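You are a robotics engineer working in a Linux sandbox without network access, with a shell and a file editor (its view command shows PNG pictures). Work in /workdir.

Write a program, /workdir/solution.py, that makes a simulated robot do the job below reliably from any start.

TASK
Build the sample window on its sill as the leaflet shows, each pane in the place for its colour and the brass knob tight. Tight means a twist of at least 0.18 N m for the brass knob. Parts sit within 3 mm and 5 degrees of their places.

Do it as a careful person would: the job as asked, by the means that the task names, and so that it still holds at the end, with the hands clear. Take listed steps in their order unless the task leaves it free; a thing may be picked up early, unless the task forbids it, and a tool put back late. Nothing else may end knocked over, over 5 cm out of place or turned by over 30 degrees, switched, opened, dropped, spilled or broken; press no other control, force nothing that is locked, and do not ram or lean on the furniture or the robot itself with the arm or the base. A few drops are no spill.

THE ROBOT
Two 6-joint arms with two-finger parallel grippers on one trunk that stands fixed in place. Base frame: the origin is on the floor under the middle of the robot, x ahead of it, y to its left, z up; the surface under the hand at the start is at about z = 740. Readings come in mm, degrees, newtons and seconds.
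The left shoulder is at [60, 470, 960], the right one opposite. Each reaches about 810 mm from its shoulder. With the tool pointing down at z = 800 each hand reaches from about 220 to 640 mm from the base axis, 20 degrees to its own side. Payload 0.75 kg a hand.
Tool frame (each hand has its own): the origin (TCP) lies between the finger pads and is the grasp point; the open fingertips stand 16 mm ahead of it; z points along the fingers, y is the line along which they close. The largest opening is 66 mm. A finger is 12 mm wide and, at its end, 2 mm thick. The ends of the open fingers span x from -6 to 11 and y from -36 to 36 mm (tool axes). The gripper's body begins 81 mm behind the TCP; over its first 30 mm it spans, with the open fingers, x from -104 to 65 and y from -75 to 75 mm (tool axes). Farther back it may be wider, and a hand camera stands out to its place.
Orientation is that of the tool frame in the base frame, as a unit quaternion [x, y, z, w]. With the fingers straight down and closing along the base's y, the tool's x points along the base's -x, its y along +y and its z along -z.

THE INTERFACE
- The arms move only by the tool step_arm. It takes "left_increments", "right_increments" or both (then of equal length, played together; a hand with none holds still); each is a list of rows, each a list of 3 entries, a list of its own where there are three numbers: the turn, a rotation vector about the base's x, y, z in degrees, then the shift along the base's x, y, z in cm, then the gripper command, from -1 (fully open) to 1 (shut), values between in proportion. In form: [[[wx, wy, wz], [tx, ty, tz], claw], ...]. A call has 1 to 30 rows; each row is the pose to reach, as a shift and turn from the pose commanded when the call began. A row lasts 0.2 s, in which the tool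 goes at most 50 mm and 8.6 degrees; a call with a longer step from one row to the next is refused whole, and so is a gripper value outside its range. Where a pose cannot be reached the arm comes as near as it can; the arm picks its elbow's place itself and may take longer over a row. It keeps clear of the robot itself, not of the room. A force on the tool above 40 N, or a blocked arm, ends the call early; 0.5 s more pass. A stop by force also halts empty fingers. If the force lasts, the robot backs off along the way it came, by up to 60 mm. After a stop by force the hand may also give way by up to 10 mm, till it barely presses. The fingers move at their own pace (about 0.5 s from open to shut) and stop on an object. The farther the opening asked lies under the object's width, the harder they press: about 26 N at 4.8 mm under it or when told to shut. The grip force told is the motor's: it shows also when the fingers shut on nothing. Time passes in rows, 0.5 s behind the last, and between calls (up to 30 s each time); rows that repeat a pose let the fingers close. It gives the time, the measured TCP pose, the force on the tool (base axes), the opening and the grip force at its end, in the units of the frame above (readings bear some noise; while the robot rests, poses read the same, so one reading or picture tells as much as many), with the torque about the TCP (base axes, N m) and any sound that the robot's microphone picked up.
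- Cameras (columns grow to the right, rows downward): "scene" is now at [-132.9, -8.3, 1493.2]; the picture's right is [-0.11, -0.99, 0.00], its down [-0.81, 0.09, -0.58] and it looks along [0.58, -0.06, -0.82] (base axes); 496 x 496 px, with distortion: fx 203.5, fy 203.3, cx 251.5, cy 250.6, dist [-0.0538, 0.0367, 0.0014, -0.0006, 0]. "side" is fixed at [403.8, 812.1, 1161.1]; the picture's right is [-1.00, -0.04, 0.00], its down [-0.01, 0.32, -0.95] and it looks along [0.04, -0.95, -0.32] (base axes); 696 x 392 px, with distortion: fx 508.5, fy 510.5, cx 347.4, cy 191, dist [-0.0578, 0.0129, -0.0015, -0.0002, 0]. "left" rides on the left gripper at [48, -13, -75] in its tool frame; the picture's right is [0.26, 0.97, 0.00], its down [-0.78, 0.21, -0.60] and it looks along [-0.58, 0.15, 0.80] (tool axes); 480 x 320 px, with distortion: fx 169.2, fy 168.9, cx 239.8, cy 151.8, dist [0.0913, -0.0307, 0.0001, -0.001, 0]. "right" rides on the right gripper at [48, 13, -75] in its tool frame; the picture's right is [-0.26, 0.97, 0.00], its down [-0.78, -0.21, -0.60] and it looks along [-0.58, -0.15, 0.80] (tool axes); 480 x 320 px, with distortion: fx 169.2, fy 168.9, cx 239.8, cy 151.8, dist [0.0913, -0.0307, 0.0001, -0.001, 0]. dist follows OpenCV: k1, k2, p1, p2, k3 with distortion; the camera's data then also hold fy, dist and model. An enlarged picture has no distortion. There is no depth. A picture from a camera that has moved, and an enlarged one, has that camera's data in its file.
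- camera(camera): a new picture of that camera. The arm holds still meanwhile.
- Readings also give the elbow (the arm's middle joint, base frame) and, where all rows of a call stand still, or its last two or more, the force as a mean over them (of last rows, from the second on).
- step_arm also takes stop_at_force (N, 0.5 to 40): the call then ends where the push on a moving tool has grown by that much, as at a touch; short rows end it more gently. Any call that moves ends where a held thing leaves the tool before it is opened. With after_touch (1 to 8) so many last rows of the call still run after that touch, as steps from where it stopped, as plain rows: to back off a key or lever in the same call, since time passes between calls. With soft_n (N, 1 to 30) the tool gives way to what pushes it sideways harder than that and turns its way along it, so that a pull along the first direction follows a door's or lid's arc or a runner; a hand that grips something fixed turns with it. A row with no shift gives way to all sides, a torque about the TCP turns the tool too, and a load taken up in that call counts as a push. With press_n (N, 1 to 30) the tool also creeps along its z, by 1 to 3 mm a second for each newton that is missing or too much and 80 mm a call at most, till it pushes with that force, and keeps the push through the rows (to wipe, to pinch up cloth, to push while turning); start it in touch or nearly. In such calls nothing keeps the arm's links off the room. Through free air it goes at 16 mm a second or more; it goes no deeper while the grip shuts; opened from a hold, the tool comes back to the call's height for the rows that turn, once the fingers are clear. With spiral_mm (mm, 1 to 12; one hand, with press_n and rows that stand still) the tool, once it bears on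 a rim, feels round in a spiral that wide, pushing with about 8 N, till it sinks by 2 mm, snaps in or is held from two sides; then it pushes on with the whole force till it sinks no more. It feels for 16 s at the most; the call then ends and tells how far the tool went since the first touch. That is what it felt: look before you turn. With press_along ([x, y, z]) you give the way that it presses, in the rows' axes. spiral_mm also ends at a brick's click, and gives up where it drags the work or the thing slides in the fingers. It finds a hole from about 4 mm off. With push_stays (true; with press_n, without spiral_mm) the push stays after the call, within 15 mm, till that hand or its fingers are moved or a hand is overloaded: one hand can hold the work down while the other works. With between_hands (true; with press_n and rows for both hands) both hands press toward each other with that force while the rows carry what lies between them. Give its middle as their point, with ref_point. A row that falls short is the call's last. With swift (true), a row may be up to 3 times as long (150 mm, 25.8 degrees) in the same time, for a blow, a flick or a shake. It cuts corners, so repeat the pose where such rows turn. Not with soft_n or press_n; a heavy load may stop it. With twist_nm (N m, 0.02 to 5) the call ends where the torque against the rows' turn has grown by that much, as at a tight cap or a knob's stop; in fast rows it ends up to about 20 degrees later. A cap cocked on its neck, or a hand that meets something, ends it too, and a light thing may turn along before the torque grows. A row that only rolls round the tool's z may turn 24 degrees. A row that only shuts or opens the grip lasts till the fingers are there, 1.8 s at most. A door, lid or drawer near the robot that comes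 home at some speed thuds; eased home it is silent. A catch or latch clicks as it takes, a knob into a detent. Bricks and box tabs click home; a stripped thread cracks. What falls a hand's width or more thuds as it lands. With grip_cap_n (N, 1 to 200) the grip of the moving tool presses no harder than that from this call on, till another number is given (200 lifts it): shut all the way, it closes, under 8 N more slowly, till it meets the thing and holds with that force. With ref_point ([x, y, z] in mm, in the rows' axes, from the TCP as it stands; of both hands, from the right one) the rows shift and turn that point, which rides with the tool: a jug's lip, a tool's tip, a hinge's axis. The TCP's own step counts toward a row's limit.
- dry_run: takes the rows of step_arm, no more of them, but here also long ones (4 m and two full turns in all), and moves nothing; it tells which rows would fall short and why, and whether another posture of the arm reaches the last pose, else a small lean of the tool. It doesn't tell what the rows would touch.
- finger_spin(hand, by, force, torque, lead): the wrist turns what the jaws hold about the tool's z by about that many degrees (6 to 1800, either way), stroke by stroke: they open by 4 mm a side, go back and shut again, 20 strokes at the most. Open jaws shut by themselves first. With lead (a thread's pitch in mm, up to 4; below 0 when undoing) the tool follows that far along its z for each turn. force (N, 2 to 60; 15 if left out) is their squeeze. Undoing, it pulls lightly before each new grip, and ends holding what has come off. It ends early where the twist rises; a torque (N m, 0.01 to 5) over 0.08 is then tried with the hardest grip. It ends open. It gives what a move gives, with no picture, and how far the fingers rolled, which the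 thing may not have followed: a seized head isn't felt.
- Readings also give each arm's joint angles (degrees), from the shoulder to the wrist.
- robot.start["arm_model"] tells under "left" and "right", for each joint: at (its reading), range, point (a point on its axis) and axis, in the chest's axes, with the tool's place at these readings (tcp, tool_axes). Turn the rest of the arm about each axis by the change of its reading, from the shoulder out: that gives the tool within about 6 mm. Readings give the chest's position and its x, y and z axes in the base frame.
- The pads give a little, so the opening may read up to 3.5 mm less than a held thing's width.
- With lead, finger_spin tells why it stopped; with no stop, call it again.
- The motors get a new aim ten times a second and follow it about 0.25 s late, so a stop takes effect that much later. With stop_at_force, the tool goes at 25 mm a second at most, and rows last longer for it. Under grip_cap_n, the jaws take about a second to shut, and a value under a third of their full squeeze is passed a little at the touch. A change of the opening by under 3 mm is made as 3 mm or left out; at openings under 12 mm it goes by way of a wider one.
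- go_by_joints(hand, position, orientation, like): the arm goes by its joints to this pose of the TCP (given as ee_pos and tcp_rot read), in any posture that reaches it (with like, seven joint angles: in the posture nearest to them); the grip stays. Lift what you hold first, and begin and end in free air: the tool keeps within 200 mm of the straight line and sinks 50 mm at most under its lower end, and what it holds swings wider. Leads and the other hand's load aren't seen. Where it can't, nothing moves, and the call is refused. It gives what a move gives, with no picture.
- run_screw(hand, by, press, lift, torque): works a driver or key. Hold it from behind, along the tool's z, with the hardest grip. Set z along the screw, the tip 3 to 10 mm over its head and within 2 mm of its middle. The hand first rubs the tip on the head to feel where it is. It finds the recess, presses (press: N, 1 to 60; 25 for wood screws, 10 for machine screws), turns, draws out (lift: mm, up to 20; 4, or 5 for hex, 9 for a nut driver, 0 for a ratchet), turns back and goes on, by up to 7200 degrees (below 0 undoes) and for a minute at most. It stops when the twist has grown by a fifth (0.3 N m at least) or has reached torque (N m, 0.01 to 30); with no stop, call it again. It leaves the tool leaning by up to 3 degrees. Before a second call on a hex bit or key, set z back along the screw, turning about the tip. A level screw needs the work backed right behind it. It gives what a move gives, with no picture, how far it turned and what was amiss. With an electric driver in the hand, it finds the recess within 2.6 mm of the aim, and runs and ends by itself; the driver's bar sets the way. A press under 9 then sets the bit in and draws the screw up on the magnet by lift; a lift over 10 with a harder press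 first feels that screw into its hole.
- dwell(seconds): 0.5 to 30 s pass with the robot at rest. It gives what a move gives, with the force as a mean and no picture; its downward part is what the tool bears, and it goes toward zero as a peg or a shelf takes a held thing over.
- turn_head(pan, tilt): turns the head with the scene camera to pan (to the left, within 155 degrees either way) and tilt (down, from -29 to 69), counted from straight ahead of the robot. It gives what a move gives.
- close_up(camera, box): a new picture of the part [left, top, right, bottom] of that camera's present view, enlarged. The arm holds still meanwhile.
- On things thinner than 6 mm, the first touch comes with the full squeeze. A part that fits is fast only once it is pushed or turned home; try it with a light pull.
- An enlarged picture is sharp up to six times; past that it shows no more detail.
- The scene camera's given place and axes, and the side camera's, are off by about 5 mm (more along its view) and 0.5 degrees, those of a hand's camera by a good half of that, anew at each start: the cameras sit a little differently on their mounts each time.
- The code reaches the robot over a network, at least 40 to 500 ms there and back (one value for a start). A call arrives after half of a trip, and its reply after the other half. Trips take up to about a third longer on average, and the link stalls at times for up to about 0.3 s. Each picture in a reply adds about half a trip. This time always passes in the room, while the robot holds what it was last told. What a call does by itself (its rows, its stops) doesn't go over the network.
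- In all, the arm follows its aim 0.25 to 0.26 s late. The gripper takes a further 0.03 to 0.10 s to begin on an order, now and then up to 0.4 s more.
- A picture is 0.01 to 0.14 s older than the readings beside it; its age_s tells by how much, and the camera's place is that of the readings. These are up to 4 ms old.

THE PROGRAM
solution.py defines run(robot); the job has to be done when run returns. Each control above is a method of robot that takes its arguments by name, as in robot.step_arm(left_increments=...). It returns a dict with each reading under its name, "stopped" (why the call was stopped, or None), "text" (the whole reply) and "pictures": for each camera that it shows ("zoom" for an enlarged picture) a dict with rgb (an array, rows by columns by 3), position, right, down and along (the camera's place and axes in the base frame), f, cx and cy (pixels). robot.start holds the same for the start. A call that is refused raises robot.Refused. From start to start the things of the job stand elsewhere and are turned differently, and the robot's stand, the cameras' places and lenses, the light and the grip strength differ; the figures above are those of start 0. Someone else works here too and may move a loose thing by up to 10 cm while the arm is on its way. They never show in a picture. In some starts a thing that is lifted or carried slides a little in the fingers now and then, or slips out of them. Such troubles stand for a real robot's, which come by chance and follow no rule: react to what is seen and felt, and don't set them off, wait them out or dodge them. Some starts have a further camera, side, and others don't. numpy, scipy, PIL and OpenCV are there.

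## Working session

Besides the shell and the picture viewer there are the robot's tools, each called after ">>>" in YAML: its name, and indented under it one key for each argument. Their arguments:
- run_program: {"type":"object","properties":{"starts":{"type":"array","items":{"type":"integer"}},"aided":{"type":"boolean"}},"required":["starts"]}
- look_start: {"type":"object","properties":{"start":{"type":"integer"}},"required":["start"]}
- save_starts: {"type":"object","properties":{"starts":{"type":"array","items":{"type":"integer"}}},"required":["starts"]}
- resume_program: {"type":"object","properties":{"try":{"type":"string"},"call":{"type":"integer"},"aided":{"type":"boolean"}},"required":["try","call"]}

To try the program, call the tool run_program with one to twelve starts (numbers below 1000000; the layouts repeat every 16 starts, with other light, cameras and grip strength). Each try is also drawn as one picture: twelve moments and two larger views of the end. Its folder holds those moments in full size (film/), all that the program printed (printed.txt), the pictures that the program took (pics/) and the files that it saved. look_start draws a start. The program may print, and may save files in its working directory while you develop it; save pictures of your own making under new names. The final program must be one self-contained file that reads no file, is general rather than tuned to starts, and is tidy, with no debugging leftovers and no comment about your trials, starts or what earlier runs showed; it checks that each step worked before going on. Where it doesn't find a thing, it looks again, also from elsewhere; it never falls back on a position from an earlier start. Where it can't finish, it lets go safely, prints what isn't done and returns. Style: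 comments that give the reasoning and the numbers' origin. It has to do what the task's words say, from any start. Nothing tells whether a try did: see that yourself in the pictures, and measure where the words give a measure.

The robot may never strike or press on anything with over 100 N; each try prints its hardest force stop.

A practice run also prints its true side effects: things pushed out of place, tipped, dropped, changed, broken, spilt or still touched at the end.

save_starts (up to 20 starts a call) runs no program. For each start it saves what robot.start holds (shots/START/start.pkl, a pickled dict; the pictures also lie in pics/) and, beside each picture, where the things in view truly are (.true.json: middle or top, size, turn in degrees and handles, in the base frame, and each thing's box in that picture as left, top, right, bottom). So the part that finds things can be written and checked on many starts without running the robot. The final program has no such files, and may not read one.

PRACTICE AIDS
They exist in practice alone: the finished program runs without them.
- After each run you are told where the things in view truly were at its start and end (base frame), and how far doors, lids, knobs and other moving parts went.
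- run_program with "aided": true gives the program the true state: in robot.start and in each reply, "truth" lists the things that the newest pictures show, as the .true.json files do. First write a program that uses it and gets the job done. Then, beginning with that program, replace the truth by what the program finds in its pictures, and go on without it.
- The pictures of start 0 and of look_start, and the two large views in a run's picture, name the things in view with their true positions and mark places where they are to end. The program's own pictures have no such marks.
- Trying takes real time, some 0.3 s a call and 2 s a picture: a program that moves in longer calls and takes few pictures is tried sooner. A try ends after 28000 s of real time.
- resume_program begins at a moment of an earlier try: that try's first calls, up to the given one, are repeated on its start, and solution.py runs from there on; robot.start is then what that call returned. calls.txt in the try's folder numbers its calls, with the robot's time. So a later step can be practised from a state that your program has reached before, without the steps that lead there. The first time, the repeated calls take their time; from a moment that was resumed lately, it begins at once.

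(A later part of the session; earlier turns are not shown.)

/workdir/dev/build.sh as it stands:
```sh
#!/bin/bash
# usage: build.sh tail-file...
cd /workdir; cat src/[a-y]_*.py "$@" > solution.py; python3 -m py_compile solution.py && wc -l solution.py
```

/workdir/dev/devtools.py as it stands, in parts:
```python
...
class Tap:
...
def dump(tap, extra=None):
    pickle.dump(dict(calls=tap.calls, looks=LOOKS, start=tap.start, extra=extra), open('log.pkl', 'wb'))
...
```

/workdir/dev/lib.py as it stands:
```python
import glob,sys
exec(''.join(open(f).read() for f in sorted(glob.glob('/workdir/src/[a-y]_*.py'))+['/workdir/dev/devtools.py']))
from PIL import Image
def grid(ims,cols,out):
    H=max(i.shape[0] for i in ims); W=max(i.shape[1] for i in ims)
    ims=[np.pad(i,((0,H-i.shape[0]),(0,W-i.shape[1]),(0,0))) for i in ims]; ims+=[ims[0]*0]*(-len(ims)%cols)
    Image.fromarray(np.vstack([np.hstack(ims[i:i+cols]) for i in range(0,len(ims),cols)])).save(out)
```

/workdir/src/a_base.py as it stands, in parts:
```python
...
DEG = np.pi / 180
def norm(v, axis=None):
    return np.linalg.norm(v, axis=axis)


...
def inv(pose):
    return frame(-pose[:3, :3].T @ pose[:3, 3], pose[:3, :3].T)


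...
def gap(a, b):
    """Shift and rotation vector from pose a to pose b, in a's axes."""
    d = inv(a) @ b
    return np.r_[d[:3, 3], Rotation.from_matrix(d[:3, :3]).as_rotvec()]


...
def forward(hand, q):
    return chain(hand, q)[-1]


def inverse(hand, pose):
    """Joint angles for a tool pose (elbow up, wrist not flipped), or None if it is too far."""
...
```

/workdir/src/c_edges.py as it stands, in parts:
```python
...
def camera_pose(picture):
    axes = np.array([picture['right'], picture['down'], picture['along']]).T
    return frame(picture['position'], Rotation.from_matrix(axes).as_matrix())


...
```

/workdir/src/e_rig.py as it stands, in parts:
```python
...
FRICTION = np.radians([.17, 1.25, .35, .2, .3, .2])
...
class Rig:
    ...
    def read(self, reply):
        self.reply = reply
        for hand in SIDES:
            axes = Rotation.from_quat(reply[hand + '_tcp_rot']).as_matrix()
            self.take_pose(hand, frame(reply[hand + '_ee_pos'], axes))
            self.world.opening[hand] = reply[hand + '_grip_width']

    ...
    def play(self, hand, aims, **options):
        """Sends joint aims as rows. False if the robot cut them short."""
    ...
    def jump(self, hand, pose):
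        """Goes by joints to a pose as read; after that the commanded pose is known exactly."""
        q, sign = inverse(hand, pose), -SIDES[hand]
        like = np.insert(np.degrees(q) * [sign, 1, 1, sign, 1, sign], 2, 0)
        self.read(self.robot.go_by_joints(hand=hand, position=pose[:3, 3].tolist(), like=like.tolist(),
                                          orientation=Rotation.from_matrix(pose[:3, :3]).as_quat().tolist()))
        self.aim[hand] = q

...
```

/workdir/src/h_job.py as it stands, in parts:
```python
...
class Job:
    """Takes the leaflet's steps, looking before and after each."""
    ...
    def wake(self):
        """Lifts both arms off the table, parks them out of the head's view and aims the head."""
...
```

```bash
cd /workdir; grep -v '^$' runs/010_start0/printed.txt | cut -c1-260; ls runs/010_start0
```

```text
  look 0 (#9) 1.1s s s s blue 48 0.57, bronze 49 0.65, far stile 80 0.90, first bar 71 0.90, frosted 51 0.73, green 48 0.78, knob 50 0.69, mullion 95 0.80, near stile 101 0.90, pane block 120 0.80, post block 119 0.72, rail 163 0.87, second bar 73 0.78, sill 2
  look 1 (#11) 0.2s l r blue 6 0.81, bronze 9 0.91, far stile 28 0.76, first bar 19 0.86, frosted 9 0.96, green 5 0.93, knob 2 0.70, left 33 0.91, mullion 35 0.68, near stile 31 0.73, pane block 40 0.69, post block 39 0.78, rail 35 0.79, right 36 0.90, second 
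mullion L w24 at(0,85) tilt 40 az -80 camup seat (np.int64(0),)
  look 2 (#17) 0.5s s l l far stile 97 0.88, first bar 12 0.85, knob 8 0.66, left 78 0.77, mullion 443 0.75, near stile 201 0.69, post block 158 0.71, rail 81 0.78, second bar 7 0.73, sill 154 0.73
     reach [-0.93  0.12 -3.2 ] [-0.05  0.29  0.    0.25  0.02  0.11] [-0.01 -1.47 -0.24 -0.19 -0.12  0.06]
     reach [-0.32 -0.28 -1.76] [-0.06  0.15  0.04  0.04 -0.11 -0.03] [-0.01 -1.54 -0.24 -0.21 -0.12  0.08]
  look 3 (#22) 0.2s s l l far stile 87 0.92, first bar 19 0.77, knob 8 0.67, left 85 0.80, mullion 409 0.82, near stile 170 0.77, post block 144 0.72, rail 85 0.78, second bar 7 0.84, sill 116 0.72
     reach [-0.99  0.5  -1.16] [-0.01  0.    0.13  0.24  0.03 -0.06] [-0.   -1.54 -0.31 -0.33 -0.14  0.11]
   width 23.2 off [-1.06  0.18  0.46 -0.03 -0.2   0.13]
  look 4 (#28) 0.4s s l l far stile 129 0.90, first bar 77 0.79, knob 3 0.80, left 30 0.78, mullion 503 0.88, near stile 158 0.84, post block 116 0.65, rail 13 0.85, second bar 18 0.74, sill 151 0.83
  look 5 (#32) 0.3s s l l bronze 3 0.22, knob 14 0.60, left 58 0.80, mullion 427 0.79, pane block 23 0.84, post block 19 0.60, rail 82 0.85, second bar 11 0.71, sill 502 0.79
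   off [ 0.86 -0.05 58.47 -0.21  0.07  0.04] doubt [0.2  0.21 0.25 0.14 0.09 0.17]
     reach [ 0.97 -1.15  0.71] [ 0.04 -0.13  0.27 -0.34 -0.37  0.52] [ 0.03 -1.51 -0.7  -0.2   0.21 -0.3 ]
     reach [-0.87  0.37 -0.95] [ 0.01  0.46 -0.79  0.15  0.57 -0.68] [ 0.03 -1.74 -0.3  -0.27 -0.08  0.04]
     reach [-1.71  1.39 -3.89] [ 0.02  0.25  0.13  0.02  0.12 -0.2 ] [ 0.03 -1.87 -0.37 -0.28 -0.14  0.14]
     reach [ 1.8  -0.15 -0.42] [-0.   -0.08  0.26  0.09 -0.52  0.07] [ 0.03 -1.83 -0.5  -0.28  0.12  0.1 ]
     reach [-0.24 -0.18  1.98] [-0.02  0.08 -0.56  0.11  0.52 -0.04] [ 0.03 -1.87 -0.22 -0.34 -0.14  0.1 ]
     reach [ 0.54  0.36 -2.95] [ 0.   -0.01  0.55 -0.03 -0.55  0.3 ] [ 0.03 -1.86 -0.5  -0.32  0.14  0.1 ]
     reach [-0.43  0.59 -2.86] [ 0.01  0.12  0.25 -0.03 -0.17  0.14] [ 0.03 -1.86 -0.63 -0.32  0.22  0.03]
     reach [-1.45  0.85 -4.07] [-0.04 -0.03  0.76 -0.06 -0.38  0.27] [ 0.03 -1.85 -1.   -0.32  0.41 -0.1 ]
  look 6 (#43) 0.2s s l l knob 25 0.59, left 57 0.83, mullion 423 0.77, pane block 11 0.84, post block 9 0.55, rail 173 0.85, second bar 19 0.83, sill 510 0.80
   off [-0.05 -1.95 32.31 -0.36  0.12  0.09] doubt [0.17 0.16 0.22 0.13 0.08 0.17]
     reach [-1.49 -0.24  3.48] [ 0.01 -0.27 -0.08 -0.16  0.51  0.05] [ 0.02 -1.71 -0.96 -0.24  0.16 -0.13]
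     reach [-0.44  0.59  1.36] [ 0.06  0.08 -0.43  0.06  0.5  -0.39] [ 0.02 -1.75 -0.74 -0.27 -0.09 -0.13]
     reach [ 1.78 -1.73  2.54] [ 0.06  0.03 -0.36 -0.28 -0.07  0.24] [ 0.02 -1.77 -0.57 -0.27 -0.06 -0.25]
     reach [ 0.09  0.72 -0.05] [ 0.06  0.03 -0.07  0.03  0.15 -0.02] [ 0.02 -1.77 -0.53 -0.29 -0.13 -0.24]
     reach [ 2.27 -0.28 -0.31] [ 0.01 -0.09  0.29  0.08 -0.69 -0.17] [ 0.02 -1.77 -0.53 -0.29  0.21 -0.24]
     reach [-2.36  0.39  0.76] [ 0.04  0.09 -0.34 -0.17  0.73 -0.13] [ 0.02 -1.82 -0.36 -0.2  -0.15 -0.18]
     reach [ 1.18  0.23 -0.12] [-0.01 -0.12  0.24  0.17 -0.39 -0.17] [ 0.02 -1.76 -0.48 -0.29  0.04 -0.09]
     reach [-0.2  -0.91  2.51] [-0.01  0.05 -0.52 -0.06  0.42 -0.09] [ 0.02 -1.78 -0.22 -0.26 -0.17 -0.04]
  look 7 (#54) 0.3s s l l knob 21 0.62, left 55 0.73, mullion 417 0.75, pane block 15 0.82, post block 5 0.29, rail 181 0.86, second bar 21 0.87, sill 503 0.80
   off [ 1.01  0.39 26.91  0.13 -0.18  0.11] doubt [0.17 0.16 0.21 0.12 0.08 0.17]
     reach [-0.1  -0.3   0.94] [-0.02 -0.05 -0.07  0.04  0.03 -0.23] [ 0.02 -1.76 -0.22 -0.26 -0.19  0.07]
   in [ 4.89  1.57 21.7   0.38 -1.25  0.16] [7.5, -5.3, 3.8]
  look 8 (#59) 0.1s s l l knob 16 0.56, left 64 0.73, mullion 406 0.36, pane block 16 0.78, rail 189 0.86, second bar 22 0.88, sill 520 0.79
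   in [ 5.13  0.91 21.59  0.2  -1.22  0.3 ]
   down [10.14  3.25 21.26  0.73 -2.4   0.52] [7.9, -6.4, 8.6]
  look 9 (#63) 0.1s s l l bronze 2 0.00, knob 14 0.64, left 26 0.79, mullion 489 0.27, pane block 46 0.41, rail 190 0.86, second bar 51 0.88, sill 551 0.81
   down [10.63  2.41 20.76  0.76 -2.37  0.49]
  look 10 (#68) 0.4s s l l knob 23 0.57, left 68 0.79, mullion 389 0.16, pane block 14 0.88, post block 26 0.81, rail 338 0.87, second bar 101 0.84, sill 512 0.64
   left [ 0.23  0.12  2.17  1.24  1.22 -0.02]
calls.txt
film
film.png
log.pkl
look000.jpg
look001.jpg
look002.jpg
look003.jpg
look004.jpg
look005.jpg
look006.jpg
look007.jpg
look008.jpg
look009.jpg
look010.jpg
pics
printed.txt
solution.py
```

View /workdir/runs/010_start0/film.png

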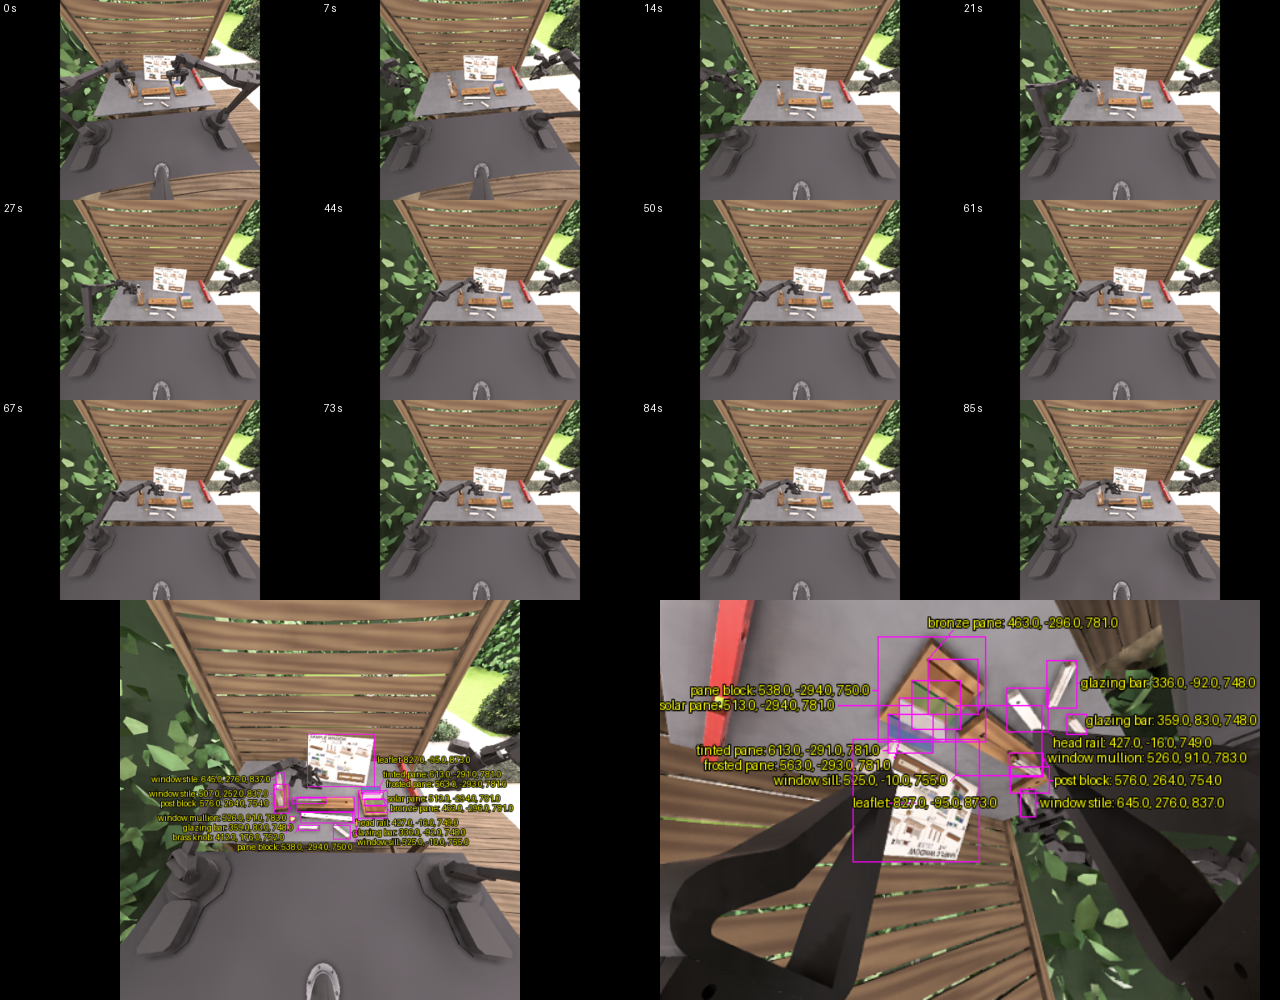

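```bash
cd /workdir; cat > dev/looks.py <<'E'
import sys,cv2,numpy as np
d=sys.argv[1]; ims=[cv2.imread('%s/look%03d.jpg'%(d,int(i))) for i in sys.argv[2:]]
W=max(i.shape[1] for i in ims)
cv2.imwrite('/tmp/a.png',np.vstack([np.pad(i,((0,2),(0,W-i.shape[1]),(0,0))) for i in ims]))
E
python3 dev/looks.py runs/010_start0 7 8 9
```

```text
(no output)
```

View /tmp/a.png

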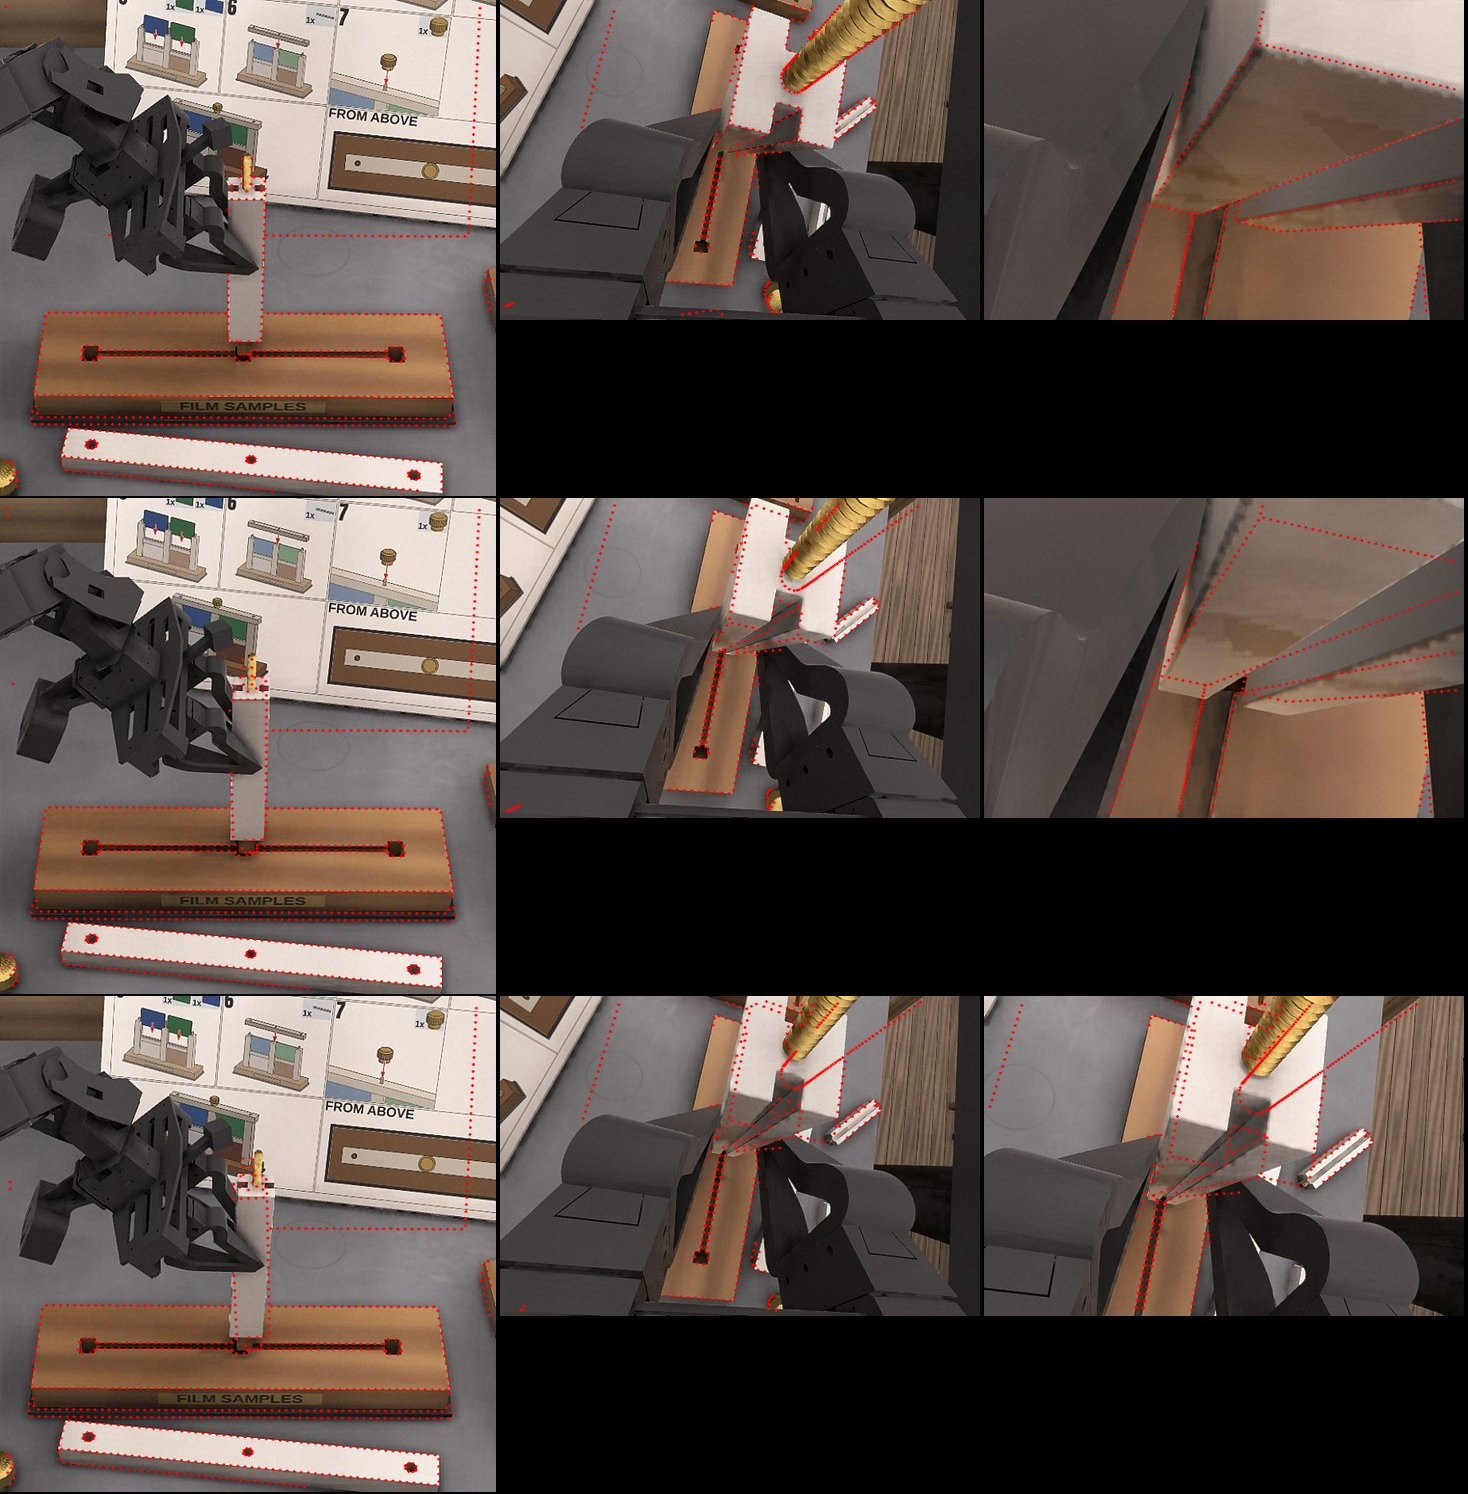

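```bash
cd /workdir; cat > /tmp/v.py <<'E'
exec(open('/workdir/dev/lib.py').read())
L=pickle.load(open('runs/010_start0/log.pkl','rb'))
p=L['looks'][7]['pictures'][1]; print({k:v for k,v in p.items() if k!='rgb'})
print(L['calls'][33][2]['text'])
print(L['calls'][3][2]['text'][:300])
for k in L['start']['arm_model']['left']['joints'] if 'joints' in L['start']['arm_model']['left'] else [L['start']['arm_model']['left']]: print(k)
E
python3 /tmp/v.py; sed -n 28,45p runs/010_start0/calls.txt | cut -c1-150
```

```text
{'position': array([538.8,   5.1, 968. ]), 'right': array([-0.97, -0.17,  0.17]), 'down': array([-0.18,  0.98, -0.02]), 'along': array([-0.16, -0.05, -0.99]), 'f': 168.1, 'cx': 236.9, 'cy': 149.2, 'age_s': 0.033, 'camera': 'left', 'joints': {'left': array([-0.64,  1.02,  0.66, -0.61,  1.12, -2.01]), 'right': array([-0.27, -0.41,  1.95,  0.49,  1.45, -1.25])}, 'opening': {'left': 23.2, 'right': 66.1}}
clock: 48.8
left_ee_pos: [525.3, -2.9, 888.3]
left_tcp_rot: [-0.663, 0.673, -0.222, -0.24]
left_contact_force: [4.5, -2.2, -1.3]
left_moment: [-0.06, 0.02, 0.02]
left_grip_width: 23.2
left_gripper_force: 25.9
left_joint angles: [36.6, 58.7, 0.0, 35.1, 34.0, 66.7, 117.3]
left_elbow: [291.0, 299.1, 1064.9]
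right_ee_pos: [340.6, -451.0, 1094.4]
right_tcp_rot: [-0.444, 0.859, 0.125, 0.222]
right_contact_force: [2.0, -0.6, -0.1]
right_moment: [-0.04, 0.02, -0.05]
right_grip_width: 66.1
right_gripper_force: 0.0
right_joint angles: [-15.6, -23.4, 0.0, 111.7, 28.2, 82.9, -71.7]
right_elbow: [-2.0, -453.0, 1258.9]
left joints allow a turn about the tool's z of: [290.0, -50.0]
chest position: [0.1, 0.2, 960.1]
chest axes: [[1.0, 0.0, 0.0], [0.0, 1.0, 0.0], [0.0, 0.0, 1.0]]
head pan, tilt: [0.1, 47.9]
clock: 6.5
left_ee_pos: [342.2, 451.4, 1093.6]
left_tcp_rot: [0.444, 0.859, -0.127, 0.219]
left_contact_force: [8.6, 4.7, 3.8]
left_moment: [-0.13, 0.24, -0.17]
left_grip_width: 66.1
left_gripper_force: 0.1
left_joint angles: [-15.5, -22.8, 0.0, 111.3, 28.1, 83.1, -71.6]
left_elbow: [0.8, 454.0, 126
{'at': [37.6, 13.43, 0.0, 81.93, -0.04, 85.45, 37.58], 'range': [[-175.0, 175.0], [-104.0, 70.0], [0.0, 0.0], [2.0, 178.0], [-175.0, 175.0], [-105.0, 126.0], [-175.0, 175.0]], 'point': [[60.0, 470.0, -48.0], [60.0, 470.0, 0.0], [60.0, 470.0, 0.0], [161.1, 392.1, 278.0], [318.9, 270.6, 259.3], [397.7, 209.9, 249.9], [396.6, 210.9, 145.2]], 'axis': [[0.0, 0.0, -1.0], [0.6102, 0.7923, 0.0], [0.0, 0.0, 0.0], [0.6102, 0.7923, 0.0], [-0.7888, 0.6075, 0.0935], [0.6102, 0.7922, 0.0008], [0.0108, -0.0093, 0.9999]], 'slides': [False, False, False, False, False, False, False], 'tcp': [395.7, 211.8, 50.2], 'tool_axes': [[-1.0, -0.0004, 0.01], [-0.0003, 1.0, 0.0093], [-0.01, 0.0093, -0.9999]]}
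28 37.3 s close_up
29 44.3 s step_arm
30 44.4 s close_up
31 44.5 s close_up
32 44.7 s close_up
33 47.4 s step_arm
34 48.8 s step_arm
35 50.2 s step_arm
36 51.7 s step_arm
37 53.1 s step_arm
38 54.7 s step_arm
39 56.1 s step_arm
40 57.6 s step_arm
41 57.7 s close_up
42 57.9 s close_up
43 58.0 s close_up
44 60.0 s step_arm
45 61.5 s step_arm
```

```bash
cd /workdir; cat > dev/t_b.py <<'E'
import traceback
def run(robot):
    tap = Tap(robot); job = Job(tap); w = job.world; rig = job.rig; rec = []
    rng = np.random.default_rng(1); h = 'left'
    def read():
        p = tap.close_up(camera=h, box=[0, 0, 80, 53])['pictures']['zoom']
        return inverse(h, camera_pose(p) @ inv(w.mount[h]))
    def goj(q):
        t = rig.reply['clock']; rig.jump(h, forward(h, q)); r = rig.reply
        j = np.delete(r[h + '_joint angles'], 2) * [-1, 1, 1, -1, 1, -1]
        rec.append((q, w.joints[h], j, r['clock'] - t)); print('aim', q / DEG, 'q-aim', (w.joints[h] - q) / DEG, j - q / DEG, '%.1f' % (r['clock'] - t))
    try:
        job.wake()
        q0 = np.radians([-36.6, 42, 40, -34, 66.7, -117.3])
        goj(q0)
        for i in range(8):
            goj(q0 + (-1) ** i * (FRICTION + .4 * DEG) + rng.uniform(-.3, .3, 6) * DEG)
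        print('ramp')
        q = q0 + FRICTION + .5 * DEG
        for i in range(10):
            goj(q); q = q + .08 * DEG
        print('ramp q3-q5')
        for i in range(8):
            goj(q); q = q + np.array([0, -.05, .1, 0, -.05, 0]) * DEG
        np.set_printoptions(precision=7); print(tap.close_up(camera=h, box=[0, 0, 80, 53])['pictures']['zoom']['right'])
    except Exception: traceback.print_exc(file=__import__('sys').stdout)
    dump(tap, rec); print('\n' * 3000)
E
dev/build.sh dev/devtools.py dev/layouts.py dev/t_b.py
```

```text
1310 solution.py
```

>>> run_program:
  starts: [0]

```text
start 0: the program ran to its end; ended at 33 s after 34 calls; force stops 0; side effects: none; picture: runs/011_start0/film.png
truly, at the start (base frame, mm): window stile middle [646.0, 276.0, 837.0], turned -80.0 degrees; window mullion middle [577.0, 264.0, 845.0], turned -80.0 degrees; window stile middle [508.0, 252.0, 837.0], turned 100.0 degrees; frosted pane middle [563.0, -293.0, 781.0], turned -88.0 degrees; bronze pane middle [463.0, -296.0, 781.0], turned -88.0 degrees; tinted pane middle [613.0, -291.0, 781.0], turned -88.0 degrees; solar pane middle [513.0, -294.0, 781.0], turned -88.0 degrees; glazing bar middle [359.0, 83.0, 748.0], turned -92.0 degrees; glazing bar middle [336.0, -92.0, 748.0], turned -134.0 degrees; head rail middle [427.0, -16.0, 749.0], turned -96.0 degrees; brass knob middle [412.0, 176.0, 752.0], turned 57.0 degrees; post block middle [577.0, 264.0, 754.0], turned -80.0 degrees; window sill middle [525.0, -10.0, 755.0], turned -90.0 degrees; pane block middle [538.0, -294.0, 750.0], turned -88.0 degrees
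truly, at the end (base frame, mm): window stile middle [646.0, 276.0, 837.0], turned -80.0 degrees; window mullion middle [577.0, 264.0, 845.0], turned -80.0 degrees; window stile middle [508.0, 252.0, 837.0], turned 100.0 degrees; frosted pane middle [563.0, -293.0, 781.0], turned -88.0 degrees; bronze pane middle [463.0, -296.0, 781.0], turned -88.0 degrees; tinted pane middle [613.0, -291.0, 781.0], turned -88.0 degrees; solar pane middle [513.0, -294.0, 781.0], turned -88.0 degrees; glazing bar middle [359.0, 83.0, 748.0], turned -92.0 degrees; glazing bar middle [336.0, -92.0, 748.0], turned -134.0 degrees; head rail middle [427.0, -16.0, 749.0], turned -96.0 degrees; brass knob middle [412.0, 176.0, 752.0], turned 57.0 degrees; window sill middle [525.0, -10.0, 755.0], turned -90.0 degrees; post block middle [577.0, 264.0, 754.0], turned -80.0 degrees; leaflet middle [827.0, -95.0, 873.0], turned -99.0 degrees; pane block middle [538.0, -294.0, 750.0], turned -88.0 degrees
```

```bash
cd /workdir; grep -v '^$' runs/011_start0/printed.txt | cut -c1-260
```

```text
aim [ -36.6   42.    40.   -34.    66.7 -117.3] q-aim [0.14 0.44 0.77 0.36 0.42 0.14] [0.2 0.5 0.8 0.3 0.4 0.3] 3.4
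aim [ -36.02   43.92   40.54  -33.13   67.29 -116.75] q-aim [-0.14  0.1   0.51 -0.35 -0.2   0.22] [-0.08  0.08  0.46 -0.47 -0.19  0.35] 0.9
aim [ -36.97   40.3    39.28  -34.88   66.15 -117.88] q-aim [0.23 2.95 1.14 0.14 0.21 0.22] [0.27 3.   1.02 0.08 0.25 0.28] 0.9
aim [ -36.13   43.82   40.63  -33.43   67.18 -116.76] q-aim [-0.16  0.64 -0.33  0.07  0.32 -0.22] [-0.17  0.68 -0.43  0.03  0.42 -0.24] 0.9
aim [ -37.35   40.21   39.4   -34.73   65.99 -117.61] q-aim [ 0.12  3.11  0.67  0.63  0.44 -0.05] [0.15 3.09 0.7  0.63 0.41 0.01] 0.8
aim [ -35.75   43.78   40.77  -33.53   67.2  -116.42] q-aim [-0.13  0.42 -0.37 -0.06  0.12 -0.01] [-0.15  0.42 -0.27 -0.07  0.1   0.12] 0.9
aim [ -37.16   40.12   39.32  -34.43   66.07 -117.65] q-aim [0.18 3.41 0.21 0.37 0.64 0.05] [0.16 3.38 0.28 0.33 0.63 0.15] 0.9
aim [ -36.31   43.67   40.73  -33.66   67.48 -116.49] q-aim [-0.2   0.14  0.11 -0.02 -0.26  0.02] [-0.19  0.23 -0.13 -0.04 -0.18 -0.01] 0.9
aim [ -37.11   40.21   39.45  -34.59   66.01 -117.75] q-aim [ 0.12  3.01  0.95  0.63  0.29 -0.2 ] [ 0.11  2.99  1.05  0.59  0.29 -0.05] 0.9
ramp
aim [ -35.93   43.75   40.85  -33.3    67.5  -116.6 ] q-aim [-0.22 -0.04  0.57  0.04 -0.63  0.04] [-0.17  0.05  0.45  0.   -0.6   0.1 ] 0.9
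aim [ -35.85   43.83   40.93  -33.22   67.58 -116.52] q-aim [-0.14  0.2   0.52  0.02 -0.37  0.1 ] [-0.15  0.17  0.57 -0.08 -0.38  0.22] 0.8
aim [ -35.77   43.91   41.01  -33.14   67.66 -116.44] q-aim [-0.17  0.56  0.31  0.1   0.2  -0.16] [-0.13  0.49  0.39 -0.06  0.14  0.04] 0.9
aim [ -35.69   43.99   41.09  -33.06   67.74 -116.36] q-aim [-0.21  0.35  0.5   0.05 -0.11 -0.09] [-0.11  0.41  0.41 -0.14  0.06  0.06] 0.8
aim [ -35.61   44.07   41.17  -32.98   67.82 -116.28] q-aim [-0.06  0.37  0.56 -0.13 -0.13  0.2 ] [-0.09  0.33  0.63 -0.22 -0.22  0.38] 0.8
aim [ -35.53   44.15   41.25  -32.9    67.9  -116.2 ] q-aim [-0.07  0.38  0.43 -0.11 -0.13  0.17] [-0.07  0.35  0.45 -0.3  -0.2   0.3 ] 0.8
aim [ -35.45   44.23   41.33  -32.82   67.98 -116.12] q-aim [-0.14  0.52  0.2   0.24  0.25 -0.03] [-0.15  0.47  0.37  0.12  0.12  0.12] 0.8
aim [ -35.37   44.31   41.41  -32.74   68.06 -116.04] q-aim [-0.16  0.53  0.15  0.07  0.11  0.11] [-0.13  0.39  0.39  0.04 -0.06  0.24] 0.9
aim [ -35.29   44.39   41.49  -32.66   68.14 -115.96] q-aim [-0.08  0.36  0.69 -0.15 -0.33  0.39] [-0.11  0.31  0.71 -0.04 -0.34  0.36] 0.8
aim [ -35.21   44.47   41.57  -32.58   68.22 -115.88] q-aim [-0.13  0.36  0.44 -0.04 -0.15  0.19] [-0.09  0.33  0.63 -0.12 -0.32  0.28] 0.8
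ramp q3-q5
aim [ -35.13   44.55   41.65  -32.5    68.3  -115.8 ] q-aim [-0.17  0.61  0.17  0.18  0.23  0.08] [-0.17  0.45  0.45  0.1   0.    0.2 ] 0.8
aim [ -35.13   44.5    41.75  -32.5    68.25 -115.8 ] q-aim [-0.19  0.51  0.36  0.23  0.02  0.17] [-0.17  0.5   0.35  0.1   0.05  0.2 ] 0.9
aim [ -35.13   44.45   41.85  -32.5    68.2  -115.8 ] q-aim [-0.18  0.59  0.22  0.23  0.07  0.18] [-0.17  0.55  0.25  0.1   0.1   0.2 ] 0.8
aim [ -35.13   44.4    41.95  -32.5    68.15 -115.8 ] q-aim [-0.17  0.65  0.11  0.23  0.14  0.19] [-0.17  0.7   0.05  0.2   0.25  0.2 ] 0.8
aim [ -35.13   44.35   42.05  -32.5    68.1  -115.8 ] q-aim [-0.16  0.72 -0.02  0.23  0.19  0.19] [-0.17  0.75 -0.05  0.2   0.3   0.2 ] 0.8
aim [ -35.13   44.3    42.15  -32.5    68.05 -115.8 ] q-aim [-0.19  0.66  0.08  0.47  0.13 -0.26] [-0.17  0.8  -0.05  0.3   0.25 -0.1 ] 0.8
aim [ -35.13   44.25   42.25  -32.5    68.   -115.8 ] q-aim [-0.14  0.87 -0.3   0.4   0.43 -0.3 ] [-0.17  0.85 -0.15  0.3   0.4  -0.2 ] 0.9
aim [ -35.13   44.2    42.35  -32.5    67.95 -115.8 ] q-aim [-0.14  0.92 -0.35  0.39  0.45 -0.28] [-0.17  0.9  -0.25  0.3   0.45 -0.2 ] 0.8
[-0.9833 -0.1644  0.0778]
```

```bash
cd /workdir; cat > dev/t_b.py <<'E'
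import traceback
def run(robot):
    tap = Tap(robot); job = Job(tap); w = job.world; rig = job.rig; rec = []
    rng = np.random.default_rng(1); h = 'left'
    def goj(q, tag, show=False):
        rig.jump(h, forward(h, q)); r = rig.reply
        j = np.delete(r[h + '_joint angles'], 2) * [-1, 1, 1, -1, 1, -1]
        rec.append((tag, q, w.joints[h], j, r))
        if show: print('aim', q / DEG, 'q-aim', (w.joints[h] - q) / DEG, j - q / DEG, r[h + '_ee_pos'])
    try:
        job.wake()
        q0 = np.radians([-36.6, 30, 60, -34, 66.7, -117.3]); B = FRICTION + 1.2 * DEG
        goj(q0, 'x')
        for i in range(12): goj(q0 + (-1) ** i * B, 'same', True)
        for i in range(160): goj(q0 + (-1) ** i * B + rng.uniform(-.4, .4, 6) * DEG, 'rand')
    except Exception: traceback.print_exc(file=__import__('sys').stdout)
    dump(tap, rec); print('\n' * 3000)
E
dev/build.sh dev/devtools.py dev/layouts.py dev/t_b.py
```

```text
1300 solution.py
```

>>> run_program:
  starts: [0]

```text
start 0: the program ran to its end; ended at 169 s after 179 calls; force stops 0; side effects: none; picture: runs/012_start0/film.png
truly, at the start (base frame, mm): window stile middle [646.0, 276.0, 837.0], turned -80.0 degrees; window mullion middle [577.0, 264.0, 845.0], turned -80.0 degrees; window stile middle [508.0, 252.0, 837.0], turned 100.0 degrees; frosted pane middle [563.0, -293.0, 781.0], turned -88.0 degrees; bronze pane middle [463.0, -296.0, 781.0], turned -88.0 degrees; tinted pane middle [613.0, -291.0, 781.0], turned -88.0 degrees; solar pane middle [513.0, -294.0, 781.0], turned -88.0 degrees; glazing bar middle [359.0, 83.0, 748.0], turned -92.0 degrees; glazing bar middle [336.0, -92.0, 748.0], turned -134.0 degrees; head rail middle [427.0, -16.0, 749.0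], turned -96.0 degrees; brass knob middle [412.0, 176.0, 752.0], turned 57.0 degrees; post block middle [577.0, 264.0, 754.0], turned -80.0 degrees; window sill middle [525.0, -10.0, 755.0], turned -90.0 degrees; pane block middle [538.0, -294.0, 750.0], turned -88.0 degrees
truly, at the end (base frame, mm): window stile middle [646.0, 276.0, 837.0], turned -80.0 degrees; window mullion middle [577.0, 264.0, 845.0], turned -80.0 degrees; window stile middle [508.0, 252.0, 837.0], turned 100.0 degrees; frosted pane middle [563.0, -293.0, 781.0], turned -88.0 degrees; bronze pane middle [463.0, -296.0, 781.0], turned -88.0 degrees; tinted pane middle [613.0, -291.0, 781.0], turned -88.0 degrees; solar pane middle [513.0, -294.0, 781.0], turned -88.0 degrees; glazing bar middle [359.0, 83.0, 748.0], turned -92.0 degrees; glazing bar middle [336.0, -92.0, 748.0], turned -134.0 degrees; head rail middle [427.0, -16.0, 749.0], turned -96.0 degrees; brass knob middle [412.0, 176.0, 752.0], turned 57.0 degrees; window sill middle [525.0, -10.0, 755.0], turned -90.0 degrees; post block middle [577.0, 264.0, 754.0], turned -80.0 degrees; pane block middle [538.0, -294.0, 750.0], turned -88.0 degrees; leaflet middle [827.0, -95.0, 873.0], turned -99.0 degrees
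```

```bash
cd /workdir; grep -v '^$' runs/012_start0/printed.txt | cut -c1-260
```

```text
aim [ -35.23   32.45   61.55  -32.6    68.2  -115.9 ] q-aim [-0.22  0.03  0.17  0.06 -0.43 -0.03] [-0.17  0.05  0.15  0.   -0.4   0.  ] [470.3, 55.8, 998.1]
aim [ -37.97   27.55   58.45  -35.4    65.2  -118.7 ] q-aim [0.14 2.82 0.67 0.69 0.53 0.05] [0.17 2.75 0.75 0.6  0.4  0.2 ] [459.6, 28.4, 1042.5]
aim [ -35.23   32.45   61.55  -32.6    68.2  -115.9 ] q-aim [-0.16  0.02  0.22 -0.09 -0.54 -0.06] [-0.17  0.05  0.25  0.   -0.6  -0.1 ] [470.7, 55.8, 998.3]
aim [ -37.97   27.55   58.45  -35.4    65.2  -118.7 ] q-aim [0.17 2.75 0.87 0.56 0.42 0.02] [0.17 2.75 0.85 0.6  0.4  0.1 ] [459.5, 28.6, 1042.2]
aim [ -35.23   32.45   61.55  -32.6    68.2  -115.9 ] q-aim [-0.2   0.11 -0.03  0.1  -0.28 -0.01] [-0.17  0.15 -0.05  0.1  -0.3   0.  ] [470.6, 55.8, 998.4]
aim [ -37.97   27.55   58.45  -35.4    65.2  -118.7 ] q-aim [0.12 2.64 1.   0.63 0.29 0.17] [0.17 2.65 0.95 0.5  0.4  0.3 ] [459.2, 28.5, 1042.5]
aim [ -35.23   32.45   61.55  -32.6    68.2  -115.9 ] q-aim [-0.26  0.12 -0.07  0.31 -0.31 -0.46] [-0.27  0.15 -0.05  0.2  -0.3  -0.3 ] [470.7, 55.8, 998.2]
aim [ -37.97   27.55   58.45  -35.4    65.2  -118.7 ] q-aim [0.23 2.72 0.91 0.38 0.33 0.06] [0.17 2.65 1.05 0.4  0.2  0.1 ] [459.8, 28.6, 1042.7]
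aim [ -35.23   32.45   61.55  -32.6    68.2  -115.9 ] q-aim [-0.25  0.11  0.02  0.29 -0.37 -0.4 ] [-0.17  0.15 -0.05  0.2  -0.3  -0.3 ] [470.7, 55.9, 997.8]
aim [ -37.97   27.55   58.45  -35.4    65.2  -118.7 ] q-aim [0.25 2.87 0.68 0.25 0.64 0.34] [0.27 2.75 0.85 0.2  0.5  0.5 ] [459.5, 28.4, 1042.5]
aim [ -35.23   32.45   61.55  -32.6    68.2  -115.9 ] q-aim [-0.07  0.24  0.   -0.3  -0.32  0.02] [-0.07  0.25 -0.05 -0.4  -0.3   0.1 ] [471.1, 55.8, 997.6]
aim [ -37.97   27.55   58.45  -35.4    65.2  -118.7 ] q-aim [ 0.09  2.59  1.07  0.66  0.2  -0.  ] [0.17 2.65 1.05 0.5  0.3  0.1 ] [459.1, 28.4, 1042.5]
```

```bash
cd /workdir; cat > /tmp/v.py <<'E'
exec(open('/workdir/dev/lib.py').read())
R=[r for r in pickle.load(open('runs/012_start0/log.pkl','rb'))['extra'] if r[0]=='rand']
A=np.array([r[1] for r in R]); Q=np.array([r[2] for r in R]); J=np.radians([r[3] for r in R])
print('pose vs joints',((Q-J)/DEG).mean(0),((Q-J)/DEG).std(0))
E=np.zeros((len(A),6))
for s in (0,1):
    d=(Q-A)[s::2]; m=d.mean(0); print('mean',m/DEG,'sd',d.std(0)/DEG); print(np.corrcoef(d.T))
    for i in range(s,len(A),2):
        a,b=forward('left',A[i]+m),forward('left',Q[i]); g=gap(a,b); E[i]=np.r_[a[:3,:3]@g[:3],a[:3,:3]@g[3:]/DEG]
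    x=A[s::2]-A[s::2].mean(0); print('slope on aim'); print(np.linalg.lstsq(x,d-m,rcond=None)[0].T)
print(E.std(0),np.abs(E).max(0)); print(np.corrcoef(E.T)); print('kurt',(E**4).mean(0)/E.var(0)**2)
print('lag1',[round(np.corrcoef(E[1:,k],E[:-1,k])[0,1],2) for k in range(6)],'lag2',[round(np.corrcoef(E[2:,k],E[:-2,k])[0,1],2) for k in range(6)])
print(np.sort(norm(E[:,3:],1))[::8]); print(np.sort(norm(E[:,:3],1))[::8])
E
python3 /tmp/v.py
```

```text
pose vs joints [-0.    0.01 -0.03  0.05  0.03 -0.08] [0.03 0.06 0.1  0.06 0.1  0.07]
mean [-0.16  0.2  -0.09 -0.04 -0.25 -0.09] sd [0.05 0.11 0.2  0.13 0.2  0.16]
[[ 1.    0.31 -0.13 -0.83  0.26  0.56]
 [ 0.31  1.   -0.95 -0.09  0.91 -0.11]
 [-0.13 -0.95  1.   -0.13 -0.93  0.29]
 [-0.83 -0.09 -0.13  1.    0.02 -0.67]
 [ 0.26  0.91 -0.93  0.02  1.   -0.19]
 [ 0.56 -0.11  0.29 -0.67 -0.19  1.  ]]
slope on aim
[[-0.04  0.06  0.02  0.02 -0.01  0.04]
 [-0.08 -0.05  0.12 -0.05  0.08  0.05]
 [ 0.17  0.08 -0.28  0.14 -0.15 -0.09]
 [ 0.03 -0.08 -0.02 -0.07  0.01 -0.1 ]
 [-0.16 -0.07  0.17 -0.18  0.12  0.14]
 [ 0.    0.2  -0.05  0.12 -0.03  0.  ]]
mean [0.17 2.73 0.87 0.51 0.39 0.11] sd [0.05 0.13 0.24 0.17 0.23 0.18]
[[ 1.    0.4  -0.21 -0.83  0.29  0.57]
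 [ 0.4   1.   -0.96 -0.04  0.94 -0.19]
 [-0.21 -0.96  1.   -0.17 -0.96  0.37]
 [-0.83 -0.04 -0.17  1.    0.11 -0.77]
 [ 0.29  0.94 -0.96  0.11  1.   -0.32]
 [ 0.57 -0.19  0.37 -0.77 -0.32  1.  ]]
slope on aim
[[ 0.04 -0.02  0.    0.02 -0.01 -0.02]
 [ 0.07  0.01  0.1  -0.09  0.   -0.07]
 [-0.13  0.04 -0.18  0.16 -0.02  0.1 ]
 [-0.02  0.1  -0.01 -0.03  0.03  0.02]
 [ 0.1   0.01  0.14 -0.14  0.02 -0.11]
 [-0.05 -0.07 -0.05  0.1  -0.    0.04]]
[0.25 0.22 0.26 0.12 0.12 0.12] [0.69 0.71 1.06 0.3  0.33 0.34]
[[ 1.    0.03  0.04 -0.22  0.09 -0.06]
 [ 0.03  1.   -0.22  0.05 -0.01  0.1 ]
 [ 0.04 -0.22  1.   -0.16 -0.1   0.1 ]
 [-0.22  0.05 -0.16  1.    0.06  0.04]
 [ 0.09 -0.01 -0.1   0.06  1.   -0.18]
 [-0.06  0.1   0.1   0.04 -0.18  1.  ]]
kurt [2.29 3.17 3.95 2.81 2.66 2.59]
lag1 [np.float64(-0.18), np.float64(-0.1), np.float64(0.09), np.float64(-0.04), np.float64(0.02), np.float64(-0.08)] lag2 [np.float64(-0.04), np.float64(0.06), np.float64(0.02), np.float64(0.02), np.float64(-0.09), np.float64(-0.02)]
[0.03 0.07 0.1  0.11 0.12 0.14 0.15 0.15 0.17 0.18 0.18 0.19 0.21 0.23 0.23 0.25 0.27 0.28 0.29 0.33]
[0.11 0.17 0.21 0.24 0.26 0.28 0.3  0.32 0.34 0.36 0.37 0.38 0.41 0.43 0.45 0.48 0.52 0.57 0.63 0.69]
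```

```bash
cd /workdir; cat > dev/t_b.py <<'E'
import traceback
def run(robot):
    tap = Tap(robot); job = Job(tap); w = job.world; rig = job.rig; rec = []
    rng = np.random.default_rng(1); h = 'left'
    def go(qs, tag):
        rig.play(h, qs); r = rig.reply
        j = np.delete(r[h + '_joint angles'], 2) * [-1, 1, 1, -1, 1, -1]
        rec.append((tag, qs[-1], w.joints[h], j, r))
    try:
        job.wake()
        q0 = np.radians([-36.6, 30, 60, -34, 66.7, -117.3]); B = FRICTION + 1.2 * DEG
        rig.jump(h, forward(h, q0))
        for i in range(40): go([q0 + (-1) ** i * B], 'one')
        for i in range(40): go([q0 + (-1) ** i * B] * 6, 'hold')
        for i in range(40): go([q0 + (-1) ** i * (B - d * DEG) for d in np.linspace(.5, 0, 9)], 'slow')
        for i in range(40): go([q0 + (-1) ** i * (B - d * DEG * np.eye(6)[0]) for d in (0, .3, 0, .3, 0, .3, 0, .3, 0)], 'wag')
        for i in range(40): go([q0 + (-1) ** i * (B - d * DEG) for d in np.linspace(1.6, 0, 5)], 'mid')
    except Exception: traceback.print_exc(file=__import__('sys').stdout)
    dump(tap, rec); print('\n' * 3000)
E
dev/build.sh dev/devtools.py dev/layouts.py dev/t_b.py
cat > /tmp/v.py <<'E'
exec(open('/workdir/dev/lib.py').read())
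ALL=pickle.load(open(sys.argv[1]+'/log.pkl','rb'))['extra']
for tag in dict.fromkeys(r[0] for r in ALL):
    R=[r for r in ALL if r[0]==tag]
    A=np.array([r[1] for r in R]); Q=np.array([r[2] for r in R]); E=np.zeros((len(A),6)); M=[]; S=[]
    for s in (0,1):
        d=(Q-A)[s::2]; m=d.mean(0); M.append(m/DEG); S.append(d.var(0))
        for i in range(s,len(A),2):
            a,b=forward('left',A[i]+m),forward('left',Q[i]); g=gap(a,b); E[i]=np.r_[a[:3,:3]@g[:3],a[:3,:3]@g[3:]/DEG]
    print(tag,'F',(M[1]-M[0])/2,'sag',(M[1]+M[0])/2,'sd',np.sqrt((S[0]+S[1])/2)/DEG,'cart',E.std(0))
E
```

```text
1302 solution.py
```

>>> run_program:
  starts: [0]

```text
start 0: the program ran to its end; ended at 418 s after 207 calls; force stops 0; side effects: none; picture: runs/013_start0/film.png
truly, at the start (base frame, mm): window stile middle [646.0, 276.0, 837.0], turned -80.0 degrees; window mullion middle [577.0, 264.0, 845.0], turned -80.0 degrees; window stile middle [508.0, 252.0, 837.0], turned 100.0 degrees; frosted pane middle [563.0, -293.0, 781.0], turned -88.0 degrees; bronze pane middle [463.0, -296.0, 781.0], turned -88.0 degrees; tinted pane middle [613.0, -291.0, 781.0], turned -88.0 degrees; solar pane middle [513.0, -294.0, 781.0], turned -88.0 degrees; glazing bar middle [359.0, 83.0, 748.0], turned -92.0 degrees; glazing bar middle [336.0, -92.0, 748.0], turned -134.0 degrees; head rail middle [427.0, -16.0, 749.0], turned -96.0 degrees; brass knob middle [412.0, 176.0, 752.0], turned 57.0 degrees; post block middle [577.0, 264.0, 754.0], turned -80.0 degrees; window sill middle [525.0, -10.0, 755.0], turned -90.0 degrees; pane block middle [538.0, -294.0, 750.0], turned -88.0 degrees
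truly, at the end (base frame, mm): window stile middle [646.0, 276.0, 837.0], turned -80.0 degrees; window mullion middle [577.0, 264.0, 845.0], turned -80.0 degrees; window stile middle [508.0, 252.0, 837.0], turned 100.0 degrees; frosted pane middle [563.0, -293.0, 781.0], turned -88.0 degrees; bronze pane middle [463.0, -296.0, 781.0], turned -88.0 degrees; tinted pane middle [613.0, -291.0, 781.0], turned -88.0 degrees; solar pane middle [513.0, -294.0, 781.0], turned -88.0 degrees; glazing bar middle [359.0, 83.0, 748.0], turned -92.0 degrees; glazing bar middle [336.0, -92.0, 748.0], turned -134.0 degrees; head rail middle [427.0, -16.0, 749.0], turned -96.0 degrees; brass knob middle [412.0, 176.0, 752.0], turned 57.0 degrees; window sill middle [525.0, -10.0, 755.0], turned -90.0 degrees; post block middle [577.0, 264.0, 754.0], turned -80.0 degrees; pane block middle [538.0, -294.0, 750.0], turned -88.0 degrees; leaflet middle [827.0, -95.0, 873.0], turned -99.0 degrees
```

```bash
cd /workdir; grep -v '^$' runs/013_start0/printed.txt | cut -c1-260 | head; python3 /tmp/v.py runs/013_start0
```

```text
one F [0.18 1.24 0.54 0.18 0.23 0.19] sag [ 0.    1.56  0.28  0.21  0.1  -0.03] sd [0.11 0.29 0.63 0.16 0.31 0.3 ] cart [0.97 1.22 1.11 0.11 0.12 0.09]
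hold F [0.18 1.23 0.25 0.15 0.31 0.07] sag [0.05 1.47 0.44 0.16 0.11 0.07] sd [0.12 0.31 0.61 0.2  0.33 0.28] cart [1.16 0.97 1.29 0.14 0.13 0.11]
slow F [ 0.15  1.25  0.22  0.2   0.2  -0.01] sag [0.03 1.53 0.41 0.14 0.03 0.07] sd [0.06 0.13 0.25 0.13 0.21 0.15] cart [0.53 0.47 1.16 0.16 0.17 0.12]
wag F [ 0.17  1.09  0.28  0.13  0.05 -0.04] sag [ 0.    1.49  0.39  0.24  0.05 -0.02] sd [0.06 0.15 0.25 0.16 0.18 0.19] cart [0.54 0.5  0.95 0.17 0.15 0.09]
mid F [0.16 1.31 0.32 0.23 0.32 0.01] sag [-0.    1.48  0.46  0.22 -0.01  0.01] sd [0.08 0.17 0.32 0.15 0.23 0.18] cart [0.65 0.57 0.72 0.13 0.1  0.12]
```

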